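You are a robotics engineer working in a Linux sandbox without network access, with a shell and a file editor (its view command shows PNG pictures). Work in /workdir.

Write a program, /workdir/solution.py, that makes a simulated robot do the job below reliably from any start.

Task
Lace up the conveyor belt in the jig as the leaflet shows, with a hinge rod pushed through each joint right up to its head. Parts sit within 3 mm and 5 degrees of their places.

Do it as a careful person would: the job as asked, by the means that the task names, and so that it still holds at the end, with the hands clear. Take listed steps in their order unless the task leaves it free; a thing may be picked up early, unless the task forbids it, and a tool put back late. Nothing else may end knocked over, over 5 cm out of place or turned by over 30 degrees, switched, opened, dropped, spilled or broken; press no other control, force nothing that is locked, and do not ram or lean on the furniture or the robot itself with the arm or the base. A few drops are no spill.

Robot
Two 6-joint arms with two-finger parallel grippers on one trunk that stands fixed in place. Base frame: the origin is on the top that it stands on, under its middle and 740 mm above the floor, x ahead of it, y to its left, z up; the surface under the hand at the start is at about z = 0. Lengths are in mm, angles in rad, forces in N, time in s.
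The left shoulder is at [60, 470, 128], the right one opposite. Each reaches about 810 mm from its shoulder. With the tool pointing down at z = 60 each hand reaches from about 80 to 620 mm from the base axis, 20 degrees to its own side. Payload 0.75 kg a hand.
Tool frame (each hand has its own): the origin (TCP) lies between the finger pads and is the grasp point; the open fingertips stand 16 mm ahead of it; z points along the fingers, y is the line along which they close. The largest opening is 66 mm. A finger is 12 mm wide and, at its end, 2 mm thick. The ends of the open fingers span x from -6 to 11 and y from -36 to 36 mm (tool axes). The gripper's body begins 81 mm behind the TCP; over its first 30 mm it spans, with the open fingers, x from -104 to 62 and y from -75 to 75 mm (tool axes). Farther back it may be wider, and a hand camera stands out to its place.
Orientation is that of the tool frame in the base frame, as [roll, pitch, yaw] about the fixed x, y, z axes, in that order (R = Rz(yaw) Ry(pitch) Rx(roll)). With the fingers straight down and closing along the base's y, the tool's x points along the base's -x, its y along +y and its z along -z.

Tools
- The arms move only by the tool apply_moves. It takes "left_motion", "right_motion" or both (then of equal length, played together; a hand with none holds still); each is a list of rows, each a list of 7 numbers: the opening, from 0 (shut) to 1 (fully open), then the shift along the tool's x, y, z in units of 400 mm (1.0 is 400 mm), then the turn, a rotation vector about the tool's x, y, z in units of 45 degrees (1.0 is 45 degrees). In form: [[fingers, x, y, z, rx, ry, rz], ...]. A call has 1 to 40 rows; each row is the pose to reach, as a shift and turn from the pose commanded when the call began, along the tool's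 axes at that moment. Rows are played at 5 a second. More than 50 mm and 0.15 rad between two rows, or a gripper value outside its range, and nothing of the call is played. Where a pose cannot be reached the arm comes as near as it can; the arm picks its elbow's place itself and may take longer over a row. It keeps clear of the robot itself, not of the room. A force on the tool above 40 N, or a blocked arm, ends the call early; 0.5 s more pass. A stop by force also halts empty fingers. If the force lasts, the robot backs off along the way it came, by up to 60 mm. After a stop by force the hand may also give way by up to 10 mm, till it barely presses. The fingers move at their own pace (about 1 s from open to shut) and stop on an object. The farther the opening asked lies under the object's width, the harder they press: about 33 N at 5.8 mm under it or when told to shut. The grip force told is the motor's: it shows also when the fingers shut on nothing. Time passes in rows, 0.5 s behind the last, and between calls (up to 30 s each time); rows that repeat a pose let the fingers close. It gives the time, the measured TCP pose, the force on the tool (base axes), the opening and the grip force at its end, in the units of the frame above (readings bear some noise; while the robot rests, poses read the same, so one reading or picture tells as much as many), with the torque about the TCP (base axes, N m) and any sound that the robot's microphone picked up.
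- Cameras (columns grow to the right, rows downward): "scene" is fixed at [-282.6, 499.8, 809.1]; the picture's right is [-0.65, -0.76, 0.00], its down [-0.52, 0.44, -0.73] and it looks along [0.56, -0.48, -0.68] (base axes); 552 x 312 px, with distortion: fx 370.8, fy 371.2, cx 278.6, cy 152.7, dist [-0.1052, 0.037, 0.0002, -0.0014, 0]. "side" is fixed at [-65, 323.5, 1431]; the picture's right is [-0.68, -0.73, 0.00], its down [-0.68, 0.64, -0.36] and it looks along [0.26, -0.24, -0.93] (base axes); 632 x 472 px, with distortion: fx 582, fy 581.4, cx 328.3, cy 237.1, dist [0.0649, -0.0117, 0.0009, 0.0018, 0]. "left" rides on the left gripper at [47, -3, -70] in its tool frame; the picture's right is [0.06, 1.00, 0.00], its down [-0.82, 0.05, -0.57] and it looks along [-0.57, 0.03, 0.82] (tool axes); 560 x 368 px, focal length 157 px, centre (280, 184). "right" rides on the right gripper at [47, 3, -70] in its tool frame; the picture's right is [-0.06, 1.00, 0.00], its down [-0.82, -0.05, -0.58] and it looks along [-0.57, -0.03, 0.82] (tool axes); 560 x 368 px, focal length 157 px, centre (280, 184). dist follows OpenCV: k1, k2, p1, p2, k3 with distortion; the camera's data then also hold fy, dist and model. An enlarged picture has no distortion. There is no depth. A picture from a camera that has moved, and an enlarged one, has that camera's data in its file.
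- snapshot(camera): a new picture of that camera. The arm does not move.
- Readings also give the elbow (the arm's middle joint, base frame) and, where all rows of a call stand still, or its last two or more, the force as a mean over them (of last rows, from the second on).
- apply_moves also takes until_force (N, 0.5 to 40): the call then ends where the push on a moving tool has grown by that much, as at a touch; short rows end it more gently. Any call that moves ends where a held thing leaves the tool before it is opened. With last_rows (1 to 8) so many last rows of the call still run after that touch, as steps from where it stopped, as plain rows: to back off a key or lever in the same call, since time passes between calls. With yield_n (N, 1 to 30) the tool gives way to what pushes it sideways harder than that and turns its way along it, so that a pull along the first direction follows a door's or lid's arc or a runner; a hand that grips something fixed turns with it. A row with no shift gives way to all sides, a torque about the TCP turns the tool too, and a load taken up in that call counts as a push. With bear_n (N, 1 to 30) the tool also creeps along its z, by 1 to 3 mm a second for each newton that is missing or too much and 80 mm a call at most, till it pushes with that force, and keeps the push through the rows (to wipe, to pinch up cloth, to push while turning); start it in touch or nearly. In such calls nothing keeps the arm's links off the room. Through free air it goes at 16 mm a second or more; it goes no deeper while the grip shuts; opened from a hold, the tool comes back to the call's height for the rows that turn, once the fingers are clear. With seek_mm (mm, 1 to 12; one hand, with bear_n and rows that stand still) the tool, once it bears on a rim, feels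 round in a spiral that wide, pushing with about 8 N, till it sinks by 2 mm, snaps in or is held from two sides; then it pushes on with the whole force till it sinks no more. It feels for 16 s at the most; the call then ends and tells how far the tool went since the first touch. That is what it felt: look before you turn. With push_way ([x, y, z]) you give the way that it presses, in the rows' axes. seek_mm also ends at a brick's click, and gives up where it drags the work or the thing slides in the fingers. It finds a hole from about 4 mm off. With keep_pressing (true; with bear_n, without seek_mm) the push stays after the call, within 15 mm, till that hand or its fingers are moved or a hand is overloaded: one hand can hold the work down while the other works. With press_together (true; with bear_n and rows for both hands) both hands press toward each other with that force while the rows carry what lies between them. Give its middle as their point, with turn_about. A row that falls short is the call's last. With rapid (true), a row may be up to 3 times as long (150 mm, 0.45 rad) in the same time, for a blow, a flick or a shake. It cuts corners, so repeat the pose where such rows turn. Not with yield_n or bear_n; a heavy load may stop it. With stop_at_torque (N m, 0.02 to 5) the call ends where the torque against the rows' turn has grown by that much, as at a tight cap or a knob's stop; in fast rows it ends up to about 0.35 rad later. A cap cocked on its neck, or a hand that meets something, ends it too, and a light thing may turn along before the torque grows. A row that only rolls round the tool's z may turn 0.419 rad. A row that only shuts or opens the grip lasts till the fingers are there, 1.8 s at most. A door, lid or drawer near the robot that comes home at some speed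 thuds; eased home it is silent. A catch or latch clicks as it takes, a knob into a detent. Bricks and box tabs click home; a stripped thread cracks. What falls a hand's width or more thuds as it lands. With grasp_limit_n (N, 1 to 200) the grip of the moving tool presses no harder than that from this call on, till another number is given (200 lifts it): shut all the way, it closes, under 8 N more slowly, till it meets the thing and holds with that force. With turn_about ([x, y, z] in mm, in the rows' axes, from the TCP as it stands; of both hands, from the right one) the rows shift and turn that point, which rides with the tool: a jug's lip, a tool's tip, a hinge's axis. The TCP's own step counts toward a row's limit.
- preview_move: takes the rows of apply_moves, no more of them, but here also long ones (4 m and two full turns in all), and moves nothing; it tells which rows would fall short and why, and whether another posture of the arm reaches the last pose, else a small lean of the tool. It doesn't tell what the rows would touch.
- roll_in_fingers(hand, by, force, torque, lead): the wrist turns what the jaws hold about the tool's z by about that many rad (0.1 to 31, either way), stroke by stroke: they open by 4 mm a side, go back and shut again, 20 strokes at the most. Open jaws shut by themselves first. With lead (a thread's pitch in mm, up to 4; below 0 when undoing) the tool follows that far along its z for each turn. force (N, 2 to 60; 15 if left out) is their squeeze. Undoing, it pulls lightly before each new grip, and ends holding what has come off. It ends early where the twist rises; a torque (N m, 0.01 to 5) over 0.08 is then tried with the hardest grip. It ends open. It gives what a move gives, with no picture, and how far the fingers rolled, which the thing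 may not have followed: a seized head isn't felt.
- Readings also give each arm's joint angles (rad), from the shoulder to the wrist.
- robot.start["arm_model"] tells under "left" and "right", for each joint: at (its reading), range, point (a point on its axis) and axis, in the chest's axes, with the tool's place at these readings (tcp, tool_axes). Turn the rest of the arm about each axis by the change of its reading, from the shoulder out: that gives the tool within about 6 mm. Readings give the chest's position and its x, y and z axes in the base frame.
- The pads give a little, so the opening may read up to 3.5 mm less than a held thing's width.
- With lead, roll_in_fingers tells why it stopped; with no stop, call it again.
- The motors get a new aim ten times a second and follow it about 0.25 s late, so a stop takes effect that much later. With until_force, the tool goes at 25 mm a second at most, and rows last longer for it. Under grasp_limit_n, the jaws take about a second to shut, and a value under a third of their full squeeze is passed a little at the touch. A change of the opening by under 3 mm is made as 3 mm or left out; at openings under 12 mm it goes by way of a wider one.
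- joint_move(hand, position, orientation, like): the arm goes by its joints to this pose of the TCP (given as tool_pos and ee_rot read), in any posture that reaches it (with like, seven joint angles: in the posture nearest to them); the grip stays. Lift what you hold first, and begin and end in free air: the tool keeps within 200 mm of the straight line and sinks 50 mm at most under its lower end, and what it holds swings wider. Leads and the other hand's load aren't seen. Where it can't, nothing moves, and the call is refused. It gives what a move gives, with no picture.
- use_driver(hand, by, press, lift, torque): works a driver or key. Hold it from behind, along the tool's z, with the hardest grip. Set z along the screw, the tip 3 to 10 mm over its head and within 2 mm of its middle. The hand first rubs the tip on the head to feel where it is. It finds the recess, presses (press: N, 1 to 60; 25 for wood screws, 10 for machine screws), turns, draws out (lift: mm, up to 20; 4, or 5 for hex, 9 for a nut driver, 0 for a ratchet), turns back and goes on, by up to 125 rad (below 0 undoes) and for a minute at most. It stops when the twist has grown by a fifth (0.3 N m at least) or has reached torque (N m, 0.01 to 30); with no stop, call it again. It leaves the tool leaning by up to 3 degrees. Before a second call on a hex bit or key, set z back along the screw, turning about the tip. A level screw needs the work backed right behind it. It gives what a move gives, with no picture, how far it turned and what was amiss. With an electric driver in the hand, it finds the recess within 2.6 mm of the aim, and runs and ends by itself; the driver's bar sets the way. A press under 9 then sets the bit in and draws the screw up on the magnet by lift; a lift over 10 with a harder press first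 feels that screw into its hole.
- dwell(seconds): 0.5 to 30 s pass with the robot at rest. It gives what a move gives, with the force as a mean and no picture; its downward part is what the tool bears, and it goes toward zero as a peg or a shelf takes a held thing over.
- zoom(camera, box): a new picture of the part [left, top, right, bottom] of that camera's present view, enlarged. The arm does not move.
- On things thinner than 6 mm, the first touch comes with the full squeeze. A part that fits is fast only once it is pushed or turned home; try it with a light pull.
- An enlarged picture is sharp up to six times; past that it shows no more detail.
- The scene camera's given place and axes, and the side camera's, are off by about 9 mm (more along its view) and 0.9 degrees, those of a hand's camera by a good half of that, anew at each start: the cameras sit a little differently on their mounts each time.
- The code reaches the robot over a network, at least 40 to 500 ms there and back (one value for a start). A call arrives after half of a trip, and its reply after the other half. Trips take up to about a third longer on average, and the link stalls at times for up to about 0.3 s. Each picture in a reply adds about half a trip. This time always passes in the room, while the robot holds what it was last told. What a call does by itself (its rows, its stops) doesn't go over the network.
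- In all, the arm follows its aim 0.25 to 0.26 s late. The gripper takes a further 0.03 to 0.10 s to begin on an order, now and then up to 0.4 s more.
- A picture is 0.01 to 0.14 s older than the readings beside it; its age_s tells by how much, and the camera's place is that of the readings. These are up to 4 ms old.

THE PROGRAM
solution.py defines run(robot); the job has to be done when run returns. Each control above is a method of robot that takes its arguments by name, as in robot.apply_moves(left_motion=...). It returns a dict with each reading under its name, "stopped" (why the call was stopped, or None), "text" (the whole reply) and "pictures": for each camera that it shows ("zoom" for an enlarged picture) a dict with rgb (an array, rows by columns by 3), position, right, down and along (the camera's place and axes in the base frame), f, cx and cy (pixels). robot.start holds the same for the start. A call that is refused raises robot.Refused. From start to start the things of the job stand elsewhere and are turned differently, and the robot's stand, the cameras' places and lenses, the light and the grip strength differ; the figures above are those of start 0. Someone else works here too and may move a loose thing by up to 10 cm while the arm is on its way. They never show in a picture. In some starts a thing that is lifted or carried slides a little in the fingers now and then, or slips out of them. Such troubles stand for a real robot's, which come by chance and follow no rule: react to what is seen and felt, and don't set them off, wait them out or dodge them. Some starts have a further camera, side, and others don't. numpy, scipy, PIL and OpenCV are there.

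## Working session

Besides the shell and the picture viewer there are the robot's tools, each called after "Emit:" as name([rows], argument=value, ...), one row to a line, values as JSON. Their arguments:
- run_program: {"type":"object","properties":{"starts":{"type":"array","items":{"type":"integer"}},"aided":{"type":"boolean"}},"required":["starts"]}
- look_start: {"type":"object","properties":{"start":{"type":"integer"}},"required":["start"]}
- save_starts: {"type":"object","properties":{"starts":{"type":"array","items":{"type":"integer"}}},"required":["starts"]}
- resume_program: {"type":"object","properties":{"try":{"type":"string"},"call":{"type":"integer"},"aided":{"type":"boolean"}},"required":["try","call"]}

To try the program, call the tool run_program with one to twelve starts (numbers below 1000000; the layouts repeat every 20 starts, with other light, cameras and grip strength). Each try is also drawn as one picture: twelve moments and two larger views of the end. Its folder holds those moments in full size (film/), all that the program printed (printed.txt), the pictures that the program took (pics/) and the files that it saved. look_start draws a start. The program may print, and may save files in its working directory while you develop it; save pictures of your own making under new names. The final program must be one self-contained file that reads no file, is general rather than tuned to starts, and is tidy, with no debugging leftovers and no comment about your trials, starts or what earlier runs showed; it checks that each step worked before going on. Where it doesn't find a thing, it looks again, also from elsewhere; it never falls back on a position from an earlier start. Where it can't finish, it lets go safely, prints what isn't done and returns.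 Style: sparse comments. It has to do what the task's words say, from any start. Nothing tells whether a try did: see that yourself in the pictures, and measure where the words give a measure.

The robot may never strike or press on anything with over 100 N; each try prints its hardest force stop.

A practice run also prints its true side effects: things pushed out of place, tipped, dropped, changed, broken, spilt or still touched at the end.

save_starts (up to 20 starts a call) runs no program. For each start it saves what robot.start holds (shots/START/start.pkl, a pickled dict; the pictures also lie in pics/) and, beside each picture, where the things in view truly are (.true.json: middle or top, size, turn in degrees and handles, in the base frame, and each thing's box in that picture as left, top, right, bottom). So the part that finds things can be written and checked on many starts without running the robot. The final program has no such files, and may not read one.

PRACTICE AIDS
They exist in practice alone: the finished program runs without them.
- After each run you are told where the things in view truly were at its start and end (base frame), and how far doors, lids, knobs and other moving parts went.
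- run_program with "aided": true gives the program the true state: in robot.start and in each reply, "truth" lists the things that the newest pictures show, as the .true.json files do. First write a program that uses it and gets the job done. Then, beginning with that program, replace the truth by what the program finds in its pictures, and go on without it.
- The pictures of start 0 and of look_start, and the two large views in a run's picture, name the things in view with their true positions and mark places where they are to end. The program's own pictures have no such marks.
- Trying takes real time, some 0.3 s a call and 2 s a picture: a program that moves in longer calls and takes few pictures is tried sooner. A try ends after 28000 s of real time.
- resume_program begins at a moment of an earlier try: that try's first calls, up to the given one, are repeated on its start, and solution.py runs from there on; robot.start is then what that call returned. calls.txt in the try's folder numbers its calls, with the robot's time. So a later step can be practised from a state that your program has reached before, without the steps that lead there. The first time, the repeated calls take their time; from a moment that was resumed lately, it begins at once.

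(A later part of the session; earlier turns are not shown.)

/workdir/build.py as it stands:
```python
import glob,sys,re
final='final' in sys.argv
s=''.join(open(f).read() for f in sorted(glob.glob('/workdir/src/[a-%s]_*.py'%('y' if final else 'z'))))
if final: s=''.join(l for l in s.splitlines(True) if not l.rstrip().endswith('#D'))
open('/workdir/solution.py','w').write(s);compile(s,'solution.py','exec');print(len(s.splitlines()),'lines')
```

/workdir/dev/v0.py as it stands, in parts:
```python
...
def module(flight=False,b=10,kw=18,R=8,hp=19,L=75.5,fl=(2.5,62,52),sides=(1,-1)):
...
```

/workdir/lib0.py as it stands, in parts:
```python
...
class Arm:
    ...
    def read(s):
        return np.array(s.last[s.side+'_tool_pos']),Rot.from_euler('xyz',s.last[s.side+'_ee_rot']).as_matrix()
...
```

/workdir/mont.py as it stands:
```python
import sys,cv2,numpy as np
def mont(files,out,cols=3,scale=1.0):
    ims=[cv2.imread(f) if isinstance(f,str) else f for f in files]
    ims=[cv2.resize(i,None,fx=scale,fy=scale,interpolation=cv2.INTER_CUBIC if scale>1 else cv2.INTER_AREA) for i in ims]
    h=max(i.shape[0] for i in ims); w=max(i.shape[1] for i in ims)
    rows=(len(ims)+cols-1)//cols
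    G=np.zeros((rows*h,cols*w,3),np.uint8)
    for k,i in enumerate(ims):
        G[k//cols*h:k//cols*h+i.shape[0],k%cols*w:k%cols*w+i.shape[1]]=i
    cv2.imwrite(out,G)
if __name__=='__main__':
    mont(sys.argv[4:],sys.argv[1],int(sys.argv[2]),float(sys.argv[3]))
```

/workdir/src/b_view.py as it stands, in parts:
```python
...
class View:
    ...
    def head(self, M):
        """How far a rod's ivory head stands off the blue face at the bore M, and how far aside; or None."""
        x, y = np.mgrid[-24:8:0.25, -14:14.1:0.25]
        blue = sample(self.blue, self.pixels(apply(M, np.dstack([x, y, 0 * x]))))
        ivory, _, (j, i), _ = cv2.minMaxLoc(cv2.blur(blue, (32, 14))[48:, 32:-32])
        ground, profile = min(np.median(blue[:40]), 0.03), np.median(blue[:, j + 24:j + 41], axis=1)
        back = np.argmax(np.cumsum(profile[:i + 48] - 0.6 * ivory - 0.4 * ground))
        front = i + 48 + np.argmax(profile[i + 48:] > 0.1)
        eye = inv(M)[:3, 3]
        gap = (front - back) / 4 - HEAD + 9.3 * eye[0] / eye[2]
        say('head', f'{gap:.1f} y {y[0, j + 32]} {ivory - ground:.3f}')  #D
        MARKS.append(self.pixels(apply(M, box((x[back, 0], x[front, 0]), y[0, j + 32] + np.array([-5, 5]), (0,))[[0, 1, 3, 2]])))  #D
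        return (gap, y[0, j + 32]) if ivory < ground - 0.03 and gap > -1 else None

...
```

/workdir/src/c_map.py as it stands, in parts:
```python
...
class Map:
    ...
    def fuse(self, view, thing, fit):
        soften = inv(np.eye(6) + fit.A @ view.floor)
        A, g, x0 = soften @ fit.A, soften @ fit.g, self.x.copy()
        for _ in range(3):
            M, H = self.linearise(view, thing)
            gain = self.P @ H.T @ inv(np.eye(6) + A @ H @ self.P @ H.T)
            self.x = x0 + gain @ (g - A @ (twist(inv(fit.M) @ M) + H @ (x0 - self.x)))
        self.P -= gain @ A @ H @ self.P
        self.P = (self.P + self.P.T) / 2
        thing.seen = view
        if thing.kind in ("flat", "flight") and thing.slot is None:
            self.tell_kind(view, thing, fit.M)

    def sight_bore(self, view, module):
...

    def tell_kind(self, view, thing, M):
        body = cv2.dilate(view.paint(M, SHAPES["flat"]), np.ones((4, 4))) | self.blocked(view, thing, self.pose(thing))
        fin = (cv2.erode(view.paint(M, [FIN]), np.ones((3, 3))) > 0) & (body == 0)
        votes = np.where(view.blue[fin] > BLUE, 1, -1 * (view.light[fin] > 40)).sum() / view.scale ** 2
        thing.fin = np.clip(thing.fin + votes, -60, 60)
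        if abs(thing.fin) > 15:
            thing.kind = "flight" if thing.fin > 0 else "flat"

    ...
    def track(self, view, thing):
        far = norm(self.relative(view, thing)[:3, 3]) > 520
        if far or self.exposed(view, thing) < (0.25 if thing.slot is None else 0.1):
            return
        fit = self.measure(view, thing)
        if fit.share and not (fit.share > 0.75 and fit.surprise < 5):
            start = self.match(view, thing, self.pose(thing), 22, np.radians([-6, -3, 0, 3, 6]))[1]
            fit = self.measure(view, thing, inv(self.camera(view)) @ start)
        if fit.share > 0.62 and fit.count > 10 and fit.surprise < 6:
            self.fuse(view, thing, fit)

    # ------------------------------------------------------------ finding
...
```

```bash
cd /workdir; grep -n -B16 -A32 "bore cannot" runs/035_start99/log.txt | cut -c1-170
```

```text
52-hold 0.95 n 63 [-0.7  0.1  1.1 -0.   0.  -0.4] w 4.6
53-  [20] call 56 r rod:0.96/27/s1.1
54-tip [-9.7 -1.5 26.1]
55-hold 0.96 n 64 [ 0.1  0.  -0.  -0.  -0.1 -0. ] w 4.6
56-  [21] call 58 r rod:0.82/62/s0.8
57-mouth 1.10 0.5 0.5
58-bore [-29.4  -0.7   3.7]
59-hold 1.00 n 67 [-0. -0.  0. -0.  0.  0.] w 4.6
60-  [22] call 62 r
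61-mouth 1.13 -0.25 -0.5
62-aimed [-8.1 -1.3  1.4]
63-first [-1.2 -0.1 -3.9] [-9.3, -12.1, 2.1]
64-REAIM
65-hold 1.00 n 68 [-0.2 -0.  -0.1  0.  -1.3  0.2] w 4.6
66-  [23] call 66 r rod:0.84/61/s0.9
67-mouth 0.49 10.5 -5.75
68:SETBACK advance (2,) the bore cannot be made out 
69-route [18.9]
70-  [24] call 69 r flight1:0.97/53/s0.8 end0:1.00/17/s0.7
71-joint 1 [-0.6  0.8 -0.2]
72-hold 0.96 n 65 [-0.2  0.   0.1 -0.   0.1 -0.1] w 4.6
73-  [25] call 71 r rod:0.90/24/s1.1
74-tip [-8.9 -1.7 26.2]
75-hold 0.99 n 67 [ 0.2  0.  -0.2 -0.  -0.1 -0. ] w 4.6
76-  [26] call 73 r
77-mouth 1.12 0.75 0.75
78-bore [-29.   -0.5   4.5]
79-hold 1.00 n 68 [ 0.1 -0.  -0.1 -0.  -0.   0. ] w 4.6
80-  [27] call 77 r
81-mouth 1.13 0.0 -0.25
82-aimed [-9.6  0.6  0.1]
83-first [ 8.2 -0.7  0. ] [-5.2, -4.7, 0.0]
84-  [28] call 81 r
85-mouth 0.84 -7.0 -6.0
86-stripe 0.000
87-in 43 0 0 42.9 [-5.7, -5.0, 0.2] [-0.1 -0.5 -1. ] [-0.5  1.1]
88-in 62 0 0 61.9 [-5.1, -4.7, 0.1] [ 0.  -1.3 -0.7] [-1.4  0.7]
89-in 81 0 0 79.9 [-6.5, -5.9, 0.1] [ 0.8 -1.  -1.3] [-1.   1.2]
90-in 100 0 0 98.0 [-5.8, -5.6, 1.1] [ 1.8 -0.9 -1.1] [-1.   0.9]
91-in 117 0 0 116.2 [-6.2, -6.2, 1.3] [ 0.6 -0.8 -1.1] [-0.8  1. ]
92-route [19.3]
93-  [29] call 90 r flight1:0.98/55/s0.9 end0:1.00/12/s1.1
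94-head 17.6 y 0.75 -0.067
95-gap 17.647035583077525
96-push 55 [0.5 0.4 0.3] [-6.4, -5.3, 0.8]
97-push 47 [-0.8  0.4 -0.6] [-5.6, -5.8, -0.1]
98-push 3 [0.8 0.1 0.7] [-5.9, -6.2, 0.6]
99-push -5 [7.  0.5 0.3] [-10.6, -12.9, 4.1]
100-route [19.7]
```

```bash
cd /workdir; grep -n -B24 -A16 "no flat module" runs/035_start124/log.txt | grep -v fallen | cut -c1-220; grep ^map runs/035_start124/log.txt
```

```text
297-route [31.3]
298-  [77] call 258 l flight1:1.00/14/s0.6 flat2:1.00/10/s0.3 flat3:1.00/11/s0.4 flight4:0.92/18/s1.0
299-route [32.8]
300-  [78] call 261 l flight4:0.96/41/s0.7 flat3:1.00/8/s0.1 flight:0.83/20/s0.9 flat2:1.00/8/s0.2 flight1:1.00/18/s1.4
301-route [34.6]
302-  [79] call 263 l flight4:1.00/26/s0.4 flat*:0.13/5/s0.6 flight*:0.11/6/s0.4
303-route [33.8]
304-  [80] call 265 l flight:0.90/58/s0.7 flight4:0.77/21/s0.8
305-route [67.]
306-  [81] call 267 l
307-route [53.9]
308-  [82] call 269 r rod:1.00/42/s0.7 rod:1.00/43/s0.5 rod:1.00/43/s0.7 rod*:0.37/10/s1.2
309-route [41.1]
310-  [83] call 271 r rod:0.99/74/s0.5 rod:0.98/74/s0.4 rod:0.99/75/s0.4 flight4:0.95/20/s1.0 flight:0.65/18/s0.8 flight*:0.65/18/s0.7 flat*:0.20/7/s0.4 flight*:0.27/7/s0.6 rod*:0.83/16/s0.3
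311-route [42.2]
312-  [84] call 273 r rod:1.00/44/s0.5 rod:1.00/59/s0.3 rod:1.00/63/s0.3 flat*:0.28/20/s0.6 flight*:0.28/20/s0.6
313-route [35.7]
314-  [85] call 275 r rod:1.00/60/s0.4 rod:0.98/61/s0.2 rod:0.99/54/s0.3 flat*:0.14/8/s0.3 flight*:0.19/12/s0.7 flat*:0.16/4/s0.5 flight*:0.26/8/s2.1
315-route [35.7]
316-  [86] call 277 r flight4:0.97/34/s0.3 rod:1.00/60/s0.6 rod:1.00/58/s0.4 rod:1.00/58/s0.1 flat*:0.08/9/s0.6 flight*:0.07/9/s0.6 rod*:0.56/46/s0.2
317-route [36.]
318-  [87] call 279 r rod:1.00/50/s0.4 rod:1.00/57/s0.2 rod:1.00/64/s0.5 flight4:0.98/19/s0.5 flight:0.86/33/s0.7 flat*:0.45/8/s0.3 flight*:0.41/8/s0.3
319-route [49.]
320-  [88] call 281 r rod:1.00/44/s0.9 rod:0.96/41/s0.4 rod:0.98/42/s0.3
321:SETBACK advance (7,) no flat module was found 
322-route [72.2]
333-  [89] call 283 l
334-route [57.8]
335-  [90] call 285 l flight4:0.76/18/s0.6
336-route [31.]
map flat[ 428. -118.   84.]-60 rod[ 323. -338.   83.]0 rod[ 394. -347.   83.]0 rod[ 359. -342.   83.]0 rod[ 429. -351.   83.]0 end[455.  13.   1.]0 rod[ 463. -355.   83.]0 flight[284. 402.  97.]60 flat[279. 261.  78.]-60 flat[89. 55.  4.]-60 flat[550. 327.  88.]15
```

```bash
cd /workdir; awk '/^rod /{n++} n==1' runs/035_start126/log.txt | sed -n 18,90p | cut -c1-170
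```

```text
  [21] call 55 r
mouth 1.01 1.0 1.5
bore [-32.2  -1.8   2.7]
hold 0.98 n 70 [-0.2  0.   0.1 -0.   0.1 -0. ] w 4.7
  [22] call 59 r
mouth 1.12 -0.25 -0.25
aimed [-9.8  1.7 -0.2]
first [ 7.5 -0.   0. ] [-6.1, -4.7, 0.2]
  [23] call 63 r
mouth 0.72 -7.0 -6.25
stripe 0.000
in 43 0 0 43.5 [-7.0, -6.3, -0.1] [-0.5 -0.5  0.4] [-0.5 -0.3]
in 62 0 0 61.6 [-7.6, -8.1, -0.7] [ 0.3 -0.5 -0.3] [-0.5  0.3]
in 81 0 0 81.0 [-6.7, -7.6, 0.9] [ 0.1  0.2 -0. ] [0.1 0. ]
in 100 0 0 98.9 [-8.2, -8.2, -0.6] [ 1.  -0.2 -0.8] [-0.2  0.7]
in 117 0 0 114.8 [-9.1, -9.1, -0.5] [ 2.  -0.3 -1.3] [-0.3  0.9]
route [-3.3 -0.7]
  [24] call 73 r flat:0.98/82/s1.5 flight1:0.85/28/s0.7 end0:0.94/9/s1.0
head 17.3 y 0.25 -0.074
gap 17.285474349928798
push 55 [ 1.7  0.2 -0.8] [-8.0, -7.1, -0.1]
push 47 [0.3 0.5 1.4] [-8.0, -7.3, 0.6]
push 3 [ 0.4  1.7 -0.7] [-8.4, -9.9, -0.9]
push -5 [ 7.  -2.5 -0.1] [-9.2, -15.3, -0.4]
route [-3.3 -0.5]
  [25] call 82 r flat:0.95/77/s0.6 flight1:0.75/23/s0.5 end0:1.00/10/s0.8
head -1.8 y 1.0 -0.080
gap inf
push 55 [ 2.  -0.1  0.3] [-6.7, -7.1, -0.4]
push 47 [-0.2  1.5  0.1] [-6.7, -8.1, -0.1]
push 3 [ 0.5 -0.9  0.3] [-8.3, -9.9, -1.1]
push -8 [ 5.7 -5.  -0.6] [-8.6, -13.0, -0.4]
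route [-3.4 -0.5]
  [26] call 91 r flat:0.97/79/s0.4 flight1:0.74/19/s0.4 flight1*:0.74/19/s0.4 end0:0.91/9/s0.7
head 9.6 y 0.25 -0.097
gap 9.586064356073539
push 23 [-0.4 -0.4  1.6] [-8.3, -9.2, -0.8]
push 15 [0.8 0.5 1.3] [-8.8, -9.0, -0.4]
push 3 [ 1.4 -1.2  0.9] [-8.8, -10.2, -1.4]
push -5 [ 7.  -6.   0.9] [-9.0, -13.3, 0.3]
route [-3.4 -0.5]
  [27] call 100 r flat:0.94/76/s0.4 flight1:0.77/23/s0.3 end0:0.91/9/s0.7
head -1.1 y 1.0 -0.090
gap inf
push 55 [0.5 1.3 0.8] [-6.5, -7.6, 0.0]
push 47 [ 0.3 -0.7  0.1] [-7.3, -6.7, -0.2]
push 3 [0.5 1.1 1.4] [-8.7, -10.2, -0.3]
push -11 [12.8 -0.7 -0.7] [-18.3, -23.5, 5.4]
route [-3.4 -0.5]
  [28] call 109 r flat:0.98/81/s0.5 flight1:0.70/18/s0.3 flight1*:0.70/18/s0.3 end0:1.00/11/s0.7
head -1.9 y -0.25 -0.086
gap inf
push 55 [ 0.4 -0.4 -0.6] [-6.7, -6.6, 0.1]
push 47 [-0.2  0.3 -0.1] [-7.3, -6.5, 0.0]
push 3 [0.5 0.  0.1] [-8.6, -9.7, -0.1]
push -5 [ 7.4 -1.8 -0.1] [-13.7, -18.5, 2.8]
route [-3.6 -0.5]
  [29] call 118 r flat:0.98/81/s0.6 flight1:0.73/22/s0.4 flight1*:0.73/22/s0.4 end0:0.82/8/s0.5
head -0.4 y 0.0 -0.085
gap -0.3706024923529254
grip left [ 98. 166.   0.  -0.  -0.  -5.] [9.5, 15] cost 0
route [0.3]
route [65.7]
  [30] call 121 l flat:0.94/186/s1.2
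  [31] call 123 l flat:0.93/243/s0.5
  [32] call 126 l flat:0.94/295/s0.3
pick err [ 0.7 -0.2 -0.4] [ 98.6 165.3   0.    0.   -0.  174.5]
width 17.7
hold 0.95 n 306 [-1.   0.4 -0.2  0.1 -0.2  0. ] w 17.7
  [33] call 129 l
route [39.4]
hold 0.91 n 212 [-0.   0.1  0.1 -0.1  0.1 -0. ] w 17.7
  [34] call 131 l flight1:0.93/138/s1.5 flat:0.97/127/s0.7 flight:0.99/109/s0.9 rod:0.97/16/s0.5
```

```bash
cd /workdir; R=runs/035_start126; python mont.py pics/m126.jpg 3 1 $R/v024.jpg $R/v025.jpg $R/v026.jpg $R/v027.jpg $R/v028.jpg $R/v029.jpg; sed -n 322,345p runs/035_start124/log.txt | cut -c1-200
```

```text
route [72.2]
   fallen flat [110.  63.  10.  -0.  30.   8.] [110.  63.  10.  -0.  30.   8.] 4.5 0.00 0
   fallen flat [125.  82.  28. 180.  60.   8.] [125.  82.  28. 180.  60.   8.] 4.1 0.00 0
   fallen flight [125.  82.  28. 180.  60.   8.] [125.  82.  28. 180.  60.   8.] 4.0 0.00 0
   fallen flight [111.  59.   0.   0.   0.   8.] [111.  59.  -0.   0.   0.   8.] 3.7 0.00 0
   fallen flight [110.  66.  10.  -0.  30.   8.] [110.  66.  10.  -0.  30.   8.] 3.7 0.00 0
   fallen flat [122.  63.  33.  26.  57.  16.] [122.  63.  33.  26.  57.  16.] 3.6 0.00 0
   fallen flat [117.  66.  24.  16.  29.   8.] [117.  66.  24.  16.  29.   8.] 3.5 0.00 0
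   fallen flat [115.  82.  24. 180.  30.   8.] [115.  82.  24. 180.  30.   8.] 3.5 0.00 0
   fallen flat [134.  88.  27. 172.  90.   0.] [134.  88.  27. 172.  90.   0.] 3.5 0.00 0
   fallen flat [121.  59.  38. -26.  57. 151.] [121.  59.  38. -26.  57. 151.] 3.5 0.00 0
  [89] call 283 l
route [57.8]
  [90] call 285 l flight4:0.76/18/s0.6
route [31.]
   fallen flight [110.  62.   0.   0.   0.   8.] [110.  62.  -0.   0.   0.   8.] 6.3 0.00 0
   fallen flat [113.  61.  20.  -0.  60.   8.] [113.  61.  20.   0.  60.   8.] 5.8 0.00 0
   fallen flight [113.  61.  20.  -0.  60.   8.] [113.  61.  20.   0.  60.   8.] 5.8 0.00 0
   fallen flat [109.  61.  10.  -0.  30.   8.] [109.  61.  10.   0.  30.   8.] 5.4 0.00 0
   fallen flight [109.  61.  10.  -0.  30.   8.] [109.  61.  10.   0.  30.   8.] 5.3 0.00 0
   fallen flat [110.  62.   0.   0.   0.   8.] [110.  62.  -0.   0.   0.   8.] 5.0 0.00 0
   fallen flat [121.  61.  24.  16.  29.   1.] [117.  57.  18.  28.  27.   7.] 4.5 0.00 0
   fallen flat [120.  61.  27.  -8.  90.   0.] [120.  61.  27.  -8.  90.   0.] 4.5 0.00 0
   fallen flat [130.  61.  44. -90.  76. -68.] [130.  61.  44. -90.  76. -68.] 4.5 0.00 0
```

View /workdir/pics/m126.jpg

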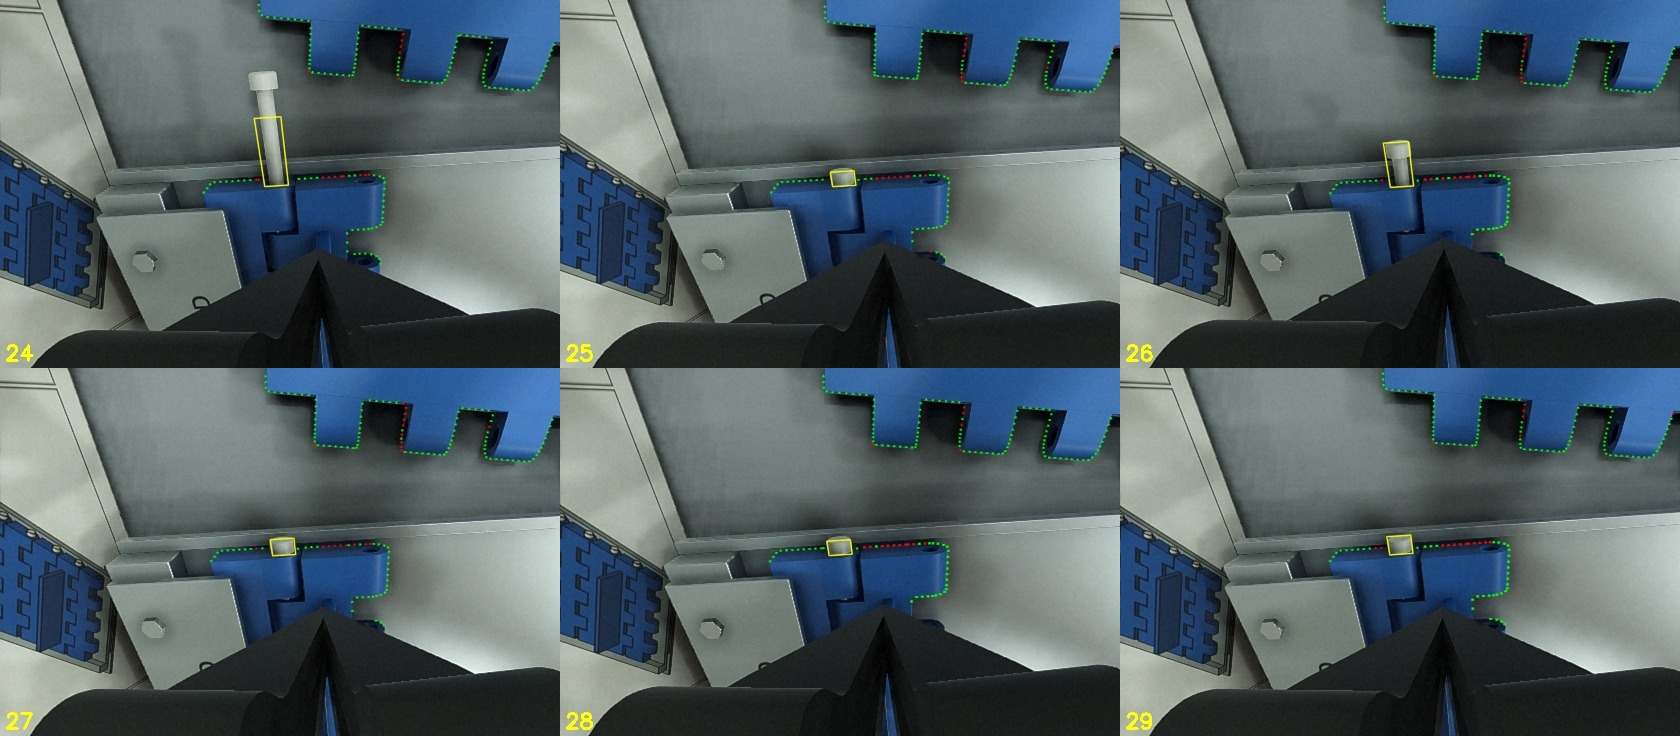

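```bash
cd /workdir; sed -n 345,400p runs/035_start124/log.txt | grep -v fallen | cut -c1-200 | head -24; R=runs/035_start124; python mont.py pics/m124.jpg 3 1 $R/v056.jpg $R/v064.jpg $R/v078.jpg $R/v080.jpg $R/v087.jpg $R/v089.jpg
```

```text
  [91] call 287 l flat3:1.00/8/s0.1 flat2:1.00/10/s0.2 flight4:0.87/44/s1.0 flight:0.54/35/s0.5 flight*:0.57/38/s0.5 rod:0.95/65/s0.6 rod:0.96/68/s0.3 rod:0.95/71/s0.5
route [31.2]
  [92] call 290 l flight1:1.00/14/s0.6 flat2:1.00/10/s0.4 flat3:1.00/12/s0.2 flight4:0.87/9/s0.7
route [32.4]
  [93] call 293 l flight4:0.97/40/s0.7 flight:0.83/19/s0.5 flat2:1.00/9/s0.2 flight1:1.00/18/s1.0
route [34.6]
  [94] call 295 l flight4:1.00/25/s0.5 flat*:0.11/4/s0.4 flight*:0.12/6/s0.4
route [34.]
  [95] call 297 l flight:0.87/57/s0.7 flight4:0.76/21/s0.6
route [67.8]
  [96] call 299 l
route [53.7]
  [97] call 301 r rod:0.98/41/s0.3 rod:0.98/41/s0.6 rod:1.00/43/s0.4
route [41.5]
  [98] call 303 r rod:0.99/74/s0.3 rod:0.96/73/s0.5 rod:0.98/75/s0.4 flight4:1.00/22/s0.6 flight:0.53/17/s0.5 flight*:0.52/17/s0.5 flat*:0.16/6/s0.4 flight*:0.29/7/s0.4 rod*:0.89/16/s0.3
route [43.7]
  [99] call 305 r rod:1.00/45/s0.5 rod:1.00/60/s0.1 rod:1.00/63/s0.4 flat*:0.29/20/s0.5 flight*:0.29/20/s0.5
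route [36.1]
  [100] call 307 r rod:1.00/60/s0.3 rod:1.00/62/s0.3 rod:0.99/55/s0.1 flat*:0.14/8/s0.3 flight*:0.20/12/s0.7 flat*:0.17/5/s0.7 flight*:0.27/8/s2.1
route [36.5]
  [101] call 309 r flight4:0.96/34/s0.3 rod:1.00/60/s0.3 rod:1.00/60/s0.2 rod:1.00/59/s0.1 flat*:0.09/9/s0.5 flight*:0.08/9/s0.5 rod*:0.46/38/s0.2
route [35.]
  [102] call 311 r rod:0.99/50/s0.3 rod:1.00/56/s0.3 rod:1.00/63/s0.3 flight4:1.00/20/s0.4 flight:0.80/32/s0.4 flat*:0.33/6/s0.2 flight*:0.31/6/s0.2
grip left [ 108.   61.    1.   -0.   -5. -173.] [9.5, 15] cost 2
```

View /workdir/pics/m124.jpg

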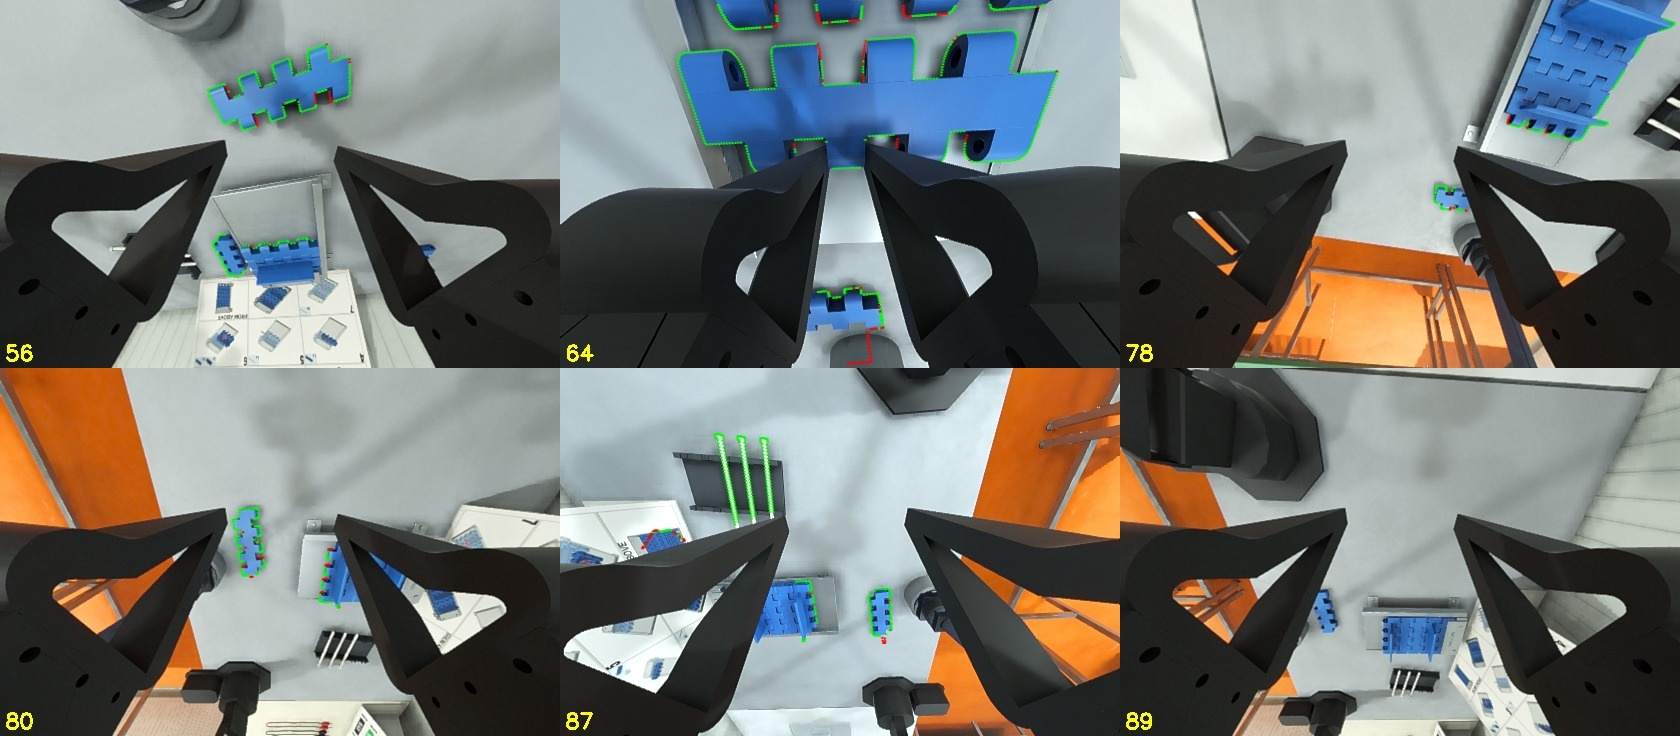

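```bash
cd /workdir; python - <<'EOF'
p='src/c_map.py'; s=open(p).read()
old='''        thing.seen = view
        if thing.kind in ("flat", "flight") and thing.slot is None:
            self.tell_kind(view, thing, fit.M)
'''
new='''        thing.seen = view
        self.tell_kind(view, thing, fit.M)
'''
assert old in s; s=s.replace(old,new)
old='''    def tell_kind(self, view, thing, M):
'''
new='''    def tell_kind(self, view, thing, M):
        """Counts the pixels that speak for and against a fin on a loose module."""
        if thing.kind not in ("flat", "flight") or thing.slot is not None:
            return
'''
assert old in s; s=s.replace(old,new)
old='''        if fit.share > 0.62 and fit.count > 10 and fit.surprise < 6:
            self.fuse(view, thing, fit)
'''
new=old+'''        elif fit.count > 25 and fit.surprise < 3 and abs(thing.fin) <= 15:
            self.tell_kind(view, thing, fit.M)
'''
assert old in s; s=s.replace(old,new)
open(p,'w').write(s)
p='src/b_view.py'; s=open(p).read()
old='ivory < ground - 0.03 and gap > -1 else'
assert old in s; s=s.replace(old,'ivory < ground - 0.03 and gap > -2.2 else')
open(p,'w').write(s)
EOF
cat runs/0[23][0-9]_*/log.txt 2>/dev/null | grep "^head" | awk '{g=$2; b=(g<-2.2)?"<-2.2":(g<-1)?"-2.2..-1":(g<0.8)?"-1..0.8":(g<3)?"0.8..3":(g<12)?"3..12":"12+"; c[b]++} END{for(k in c)print k,c[k]}'; grep -l "^head -[12]\.[0-9]" runs/0[23][0-9]_*/log.txt; grep "^head -[1-9]" runs/0[23][0-9]_*/log.txt | head -20; python build.py
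```

```text
-2.2..-1 4
12+ 303
-1..0.8 742
3..12 6
0.8..3 486
runs/027_start66/log.txt
runs/035_start126/log.txt
runs/027_start66/log.txt:head -1.5 y 2.75 -0.074
runs/035_start126/log.txt:head -1.8 y 1.0 -0.080
runs/035_start126/log.txt:head -1.1 y 1.0 -0.090
runs/035_start126/log.txt:head -1.9 y -0.25 -0.086
1635 lines
```

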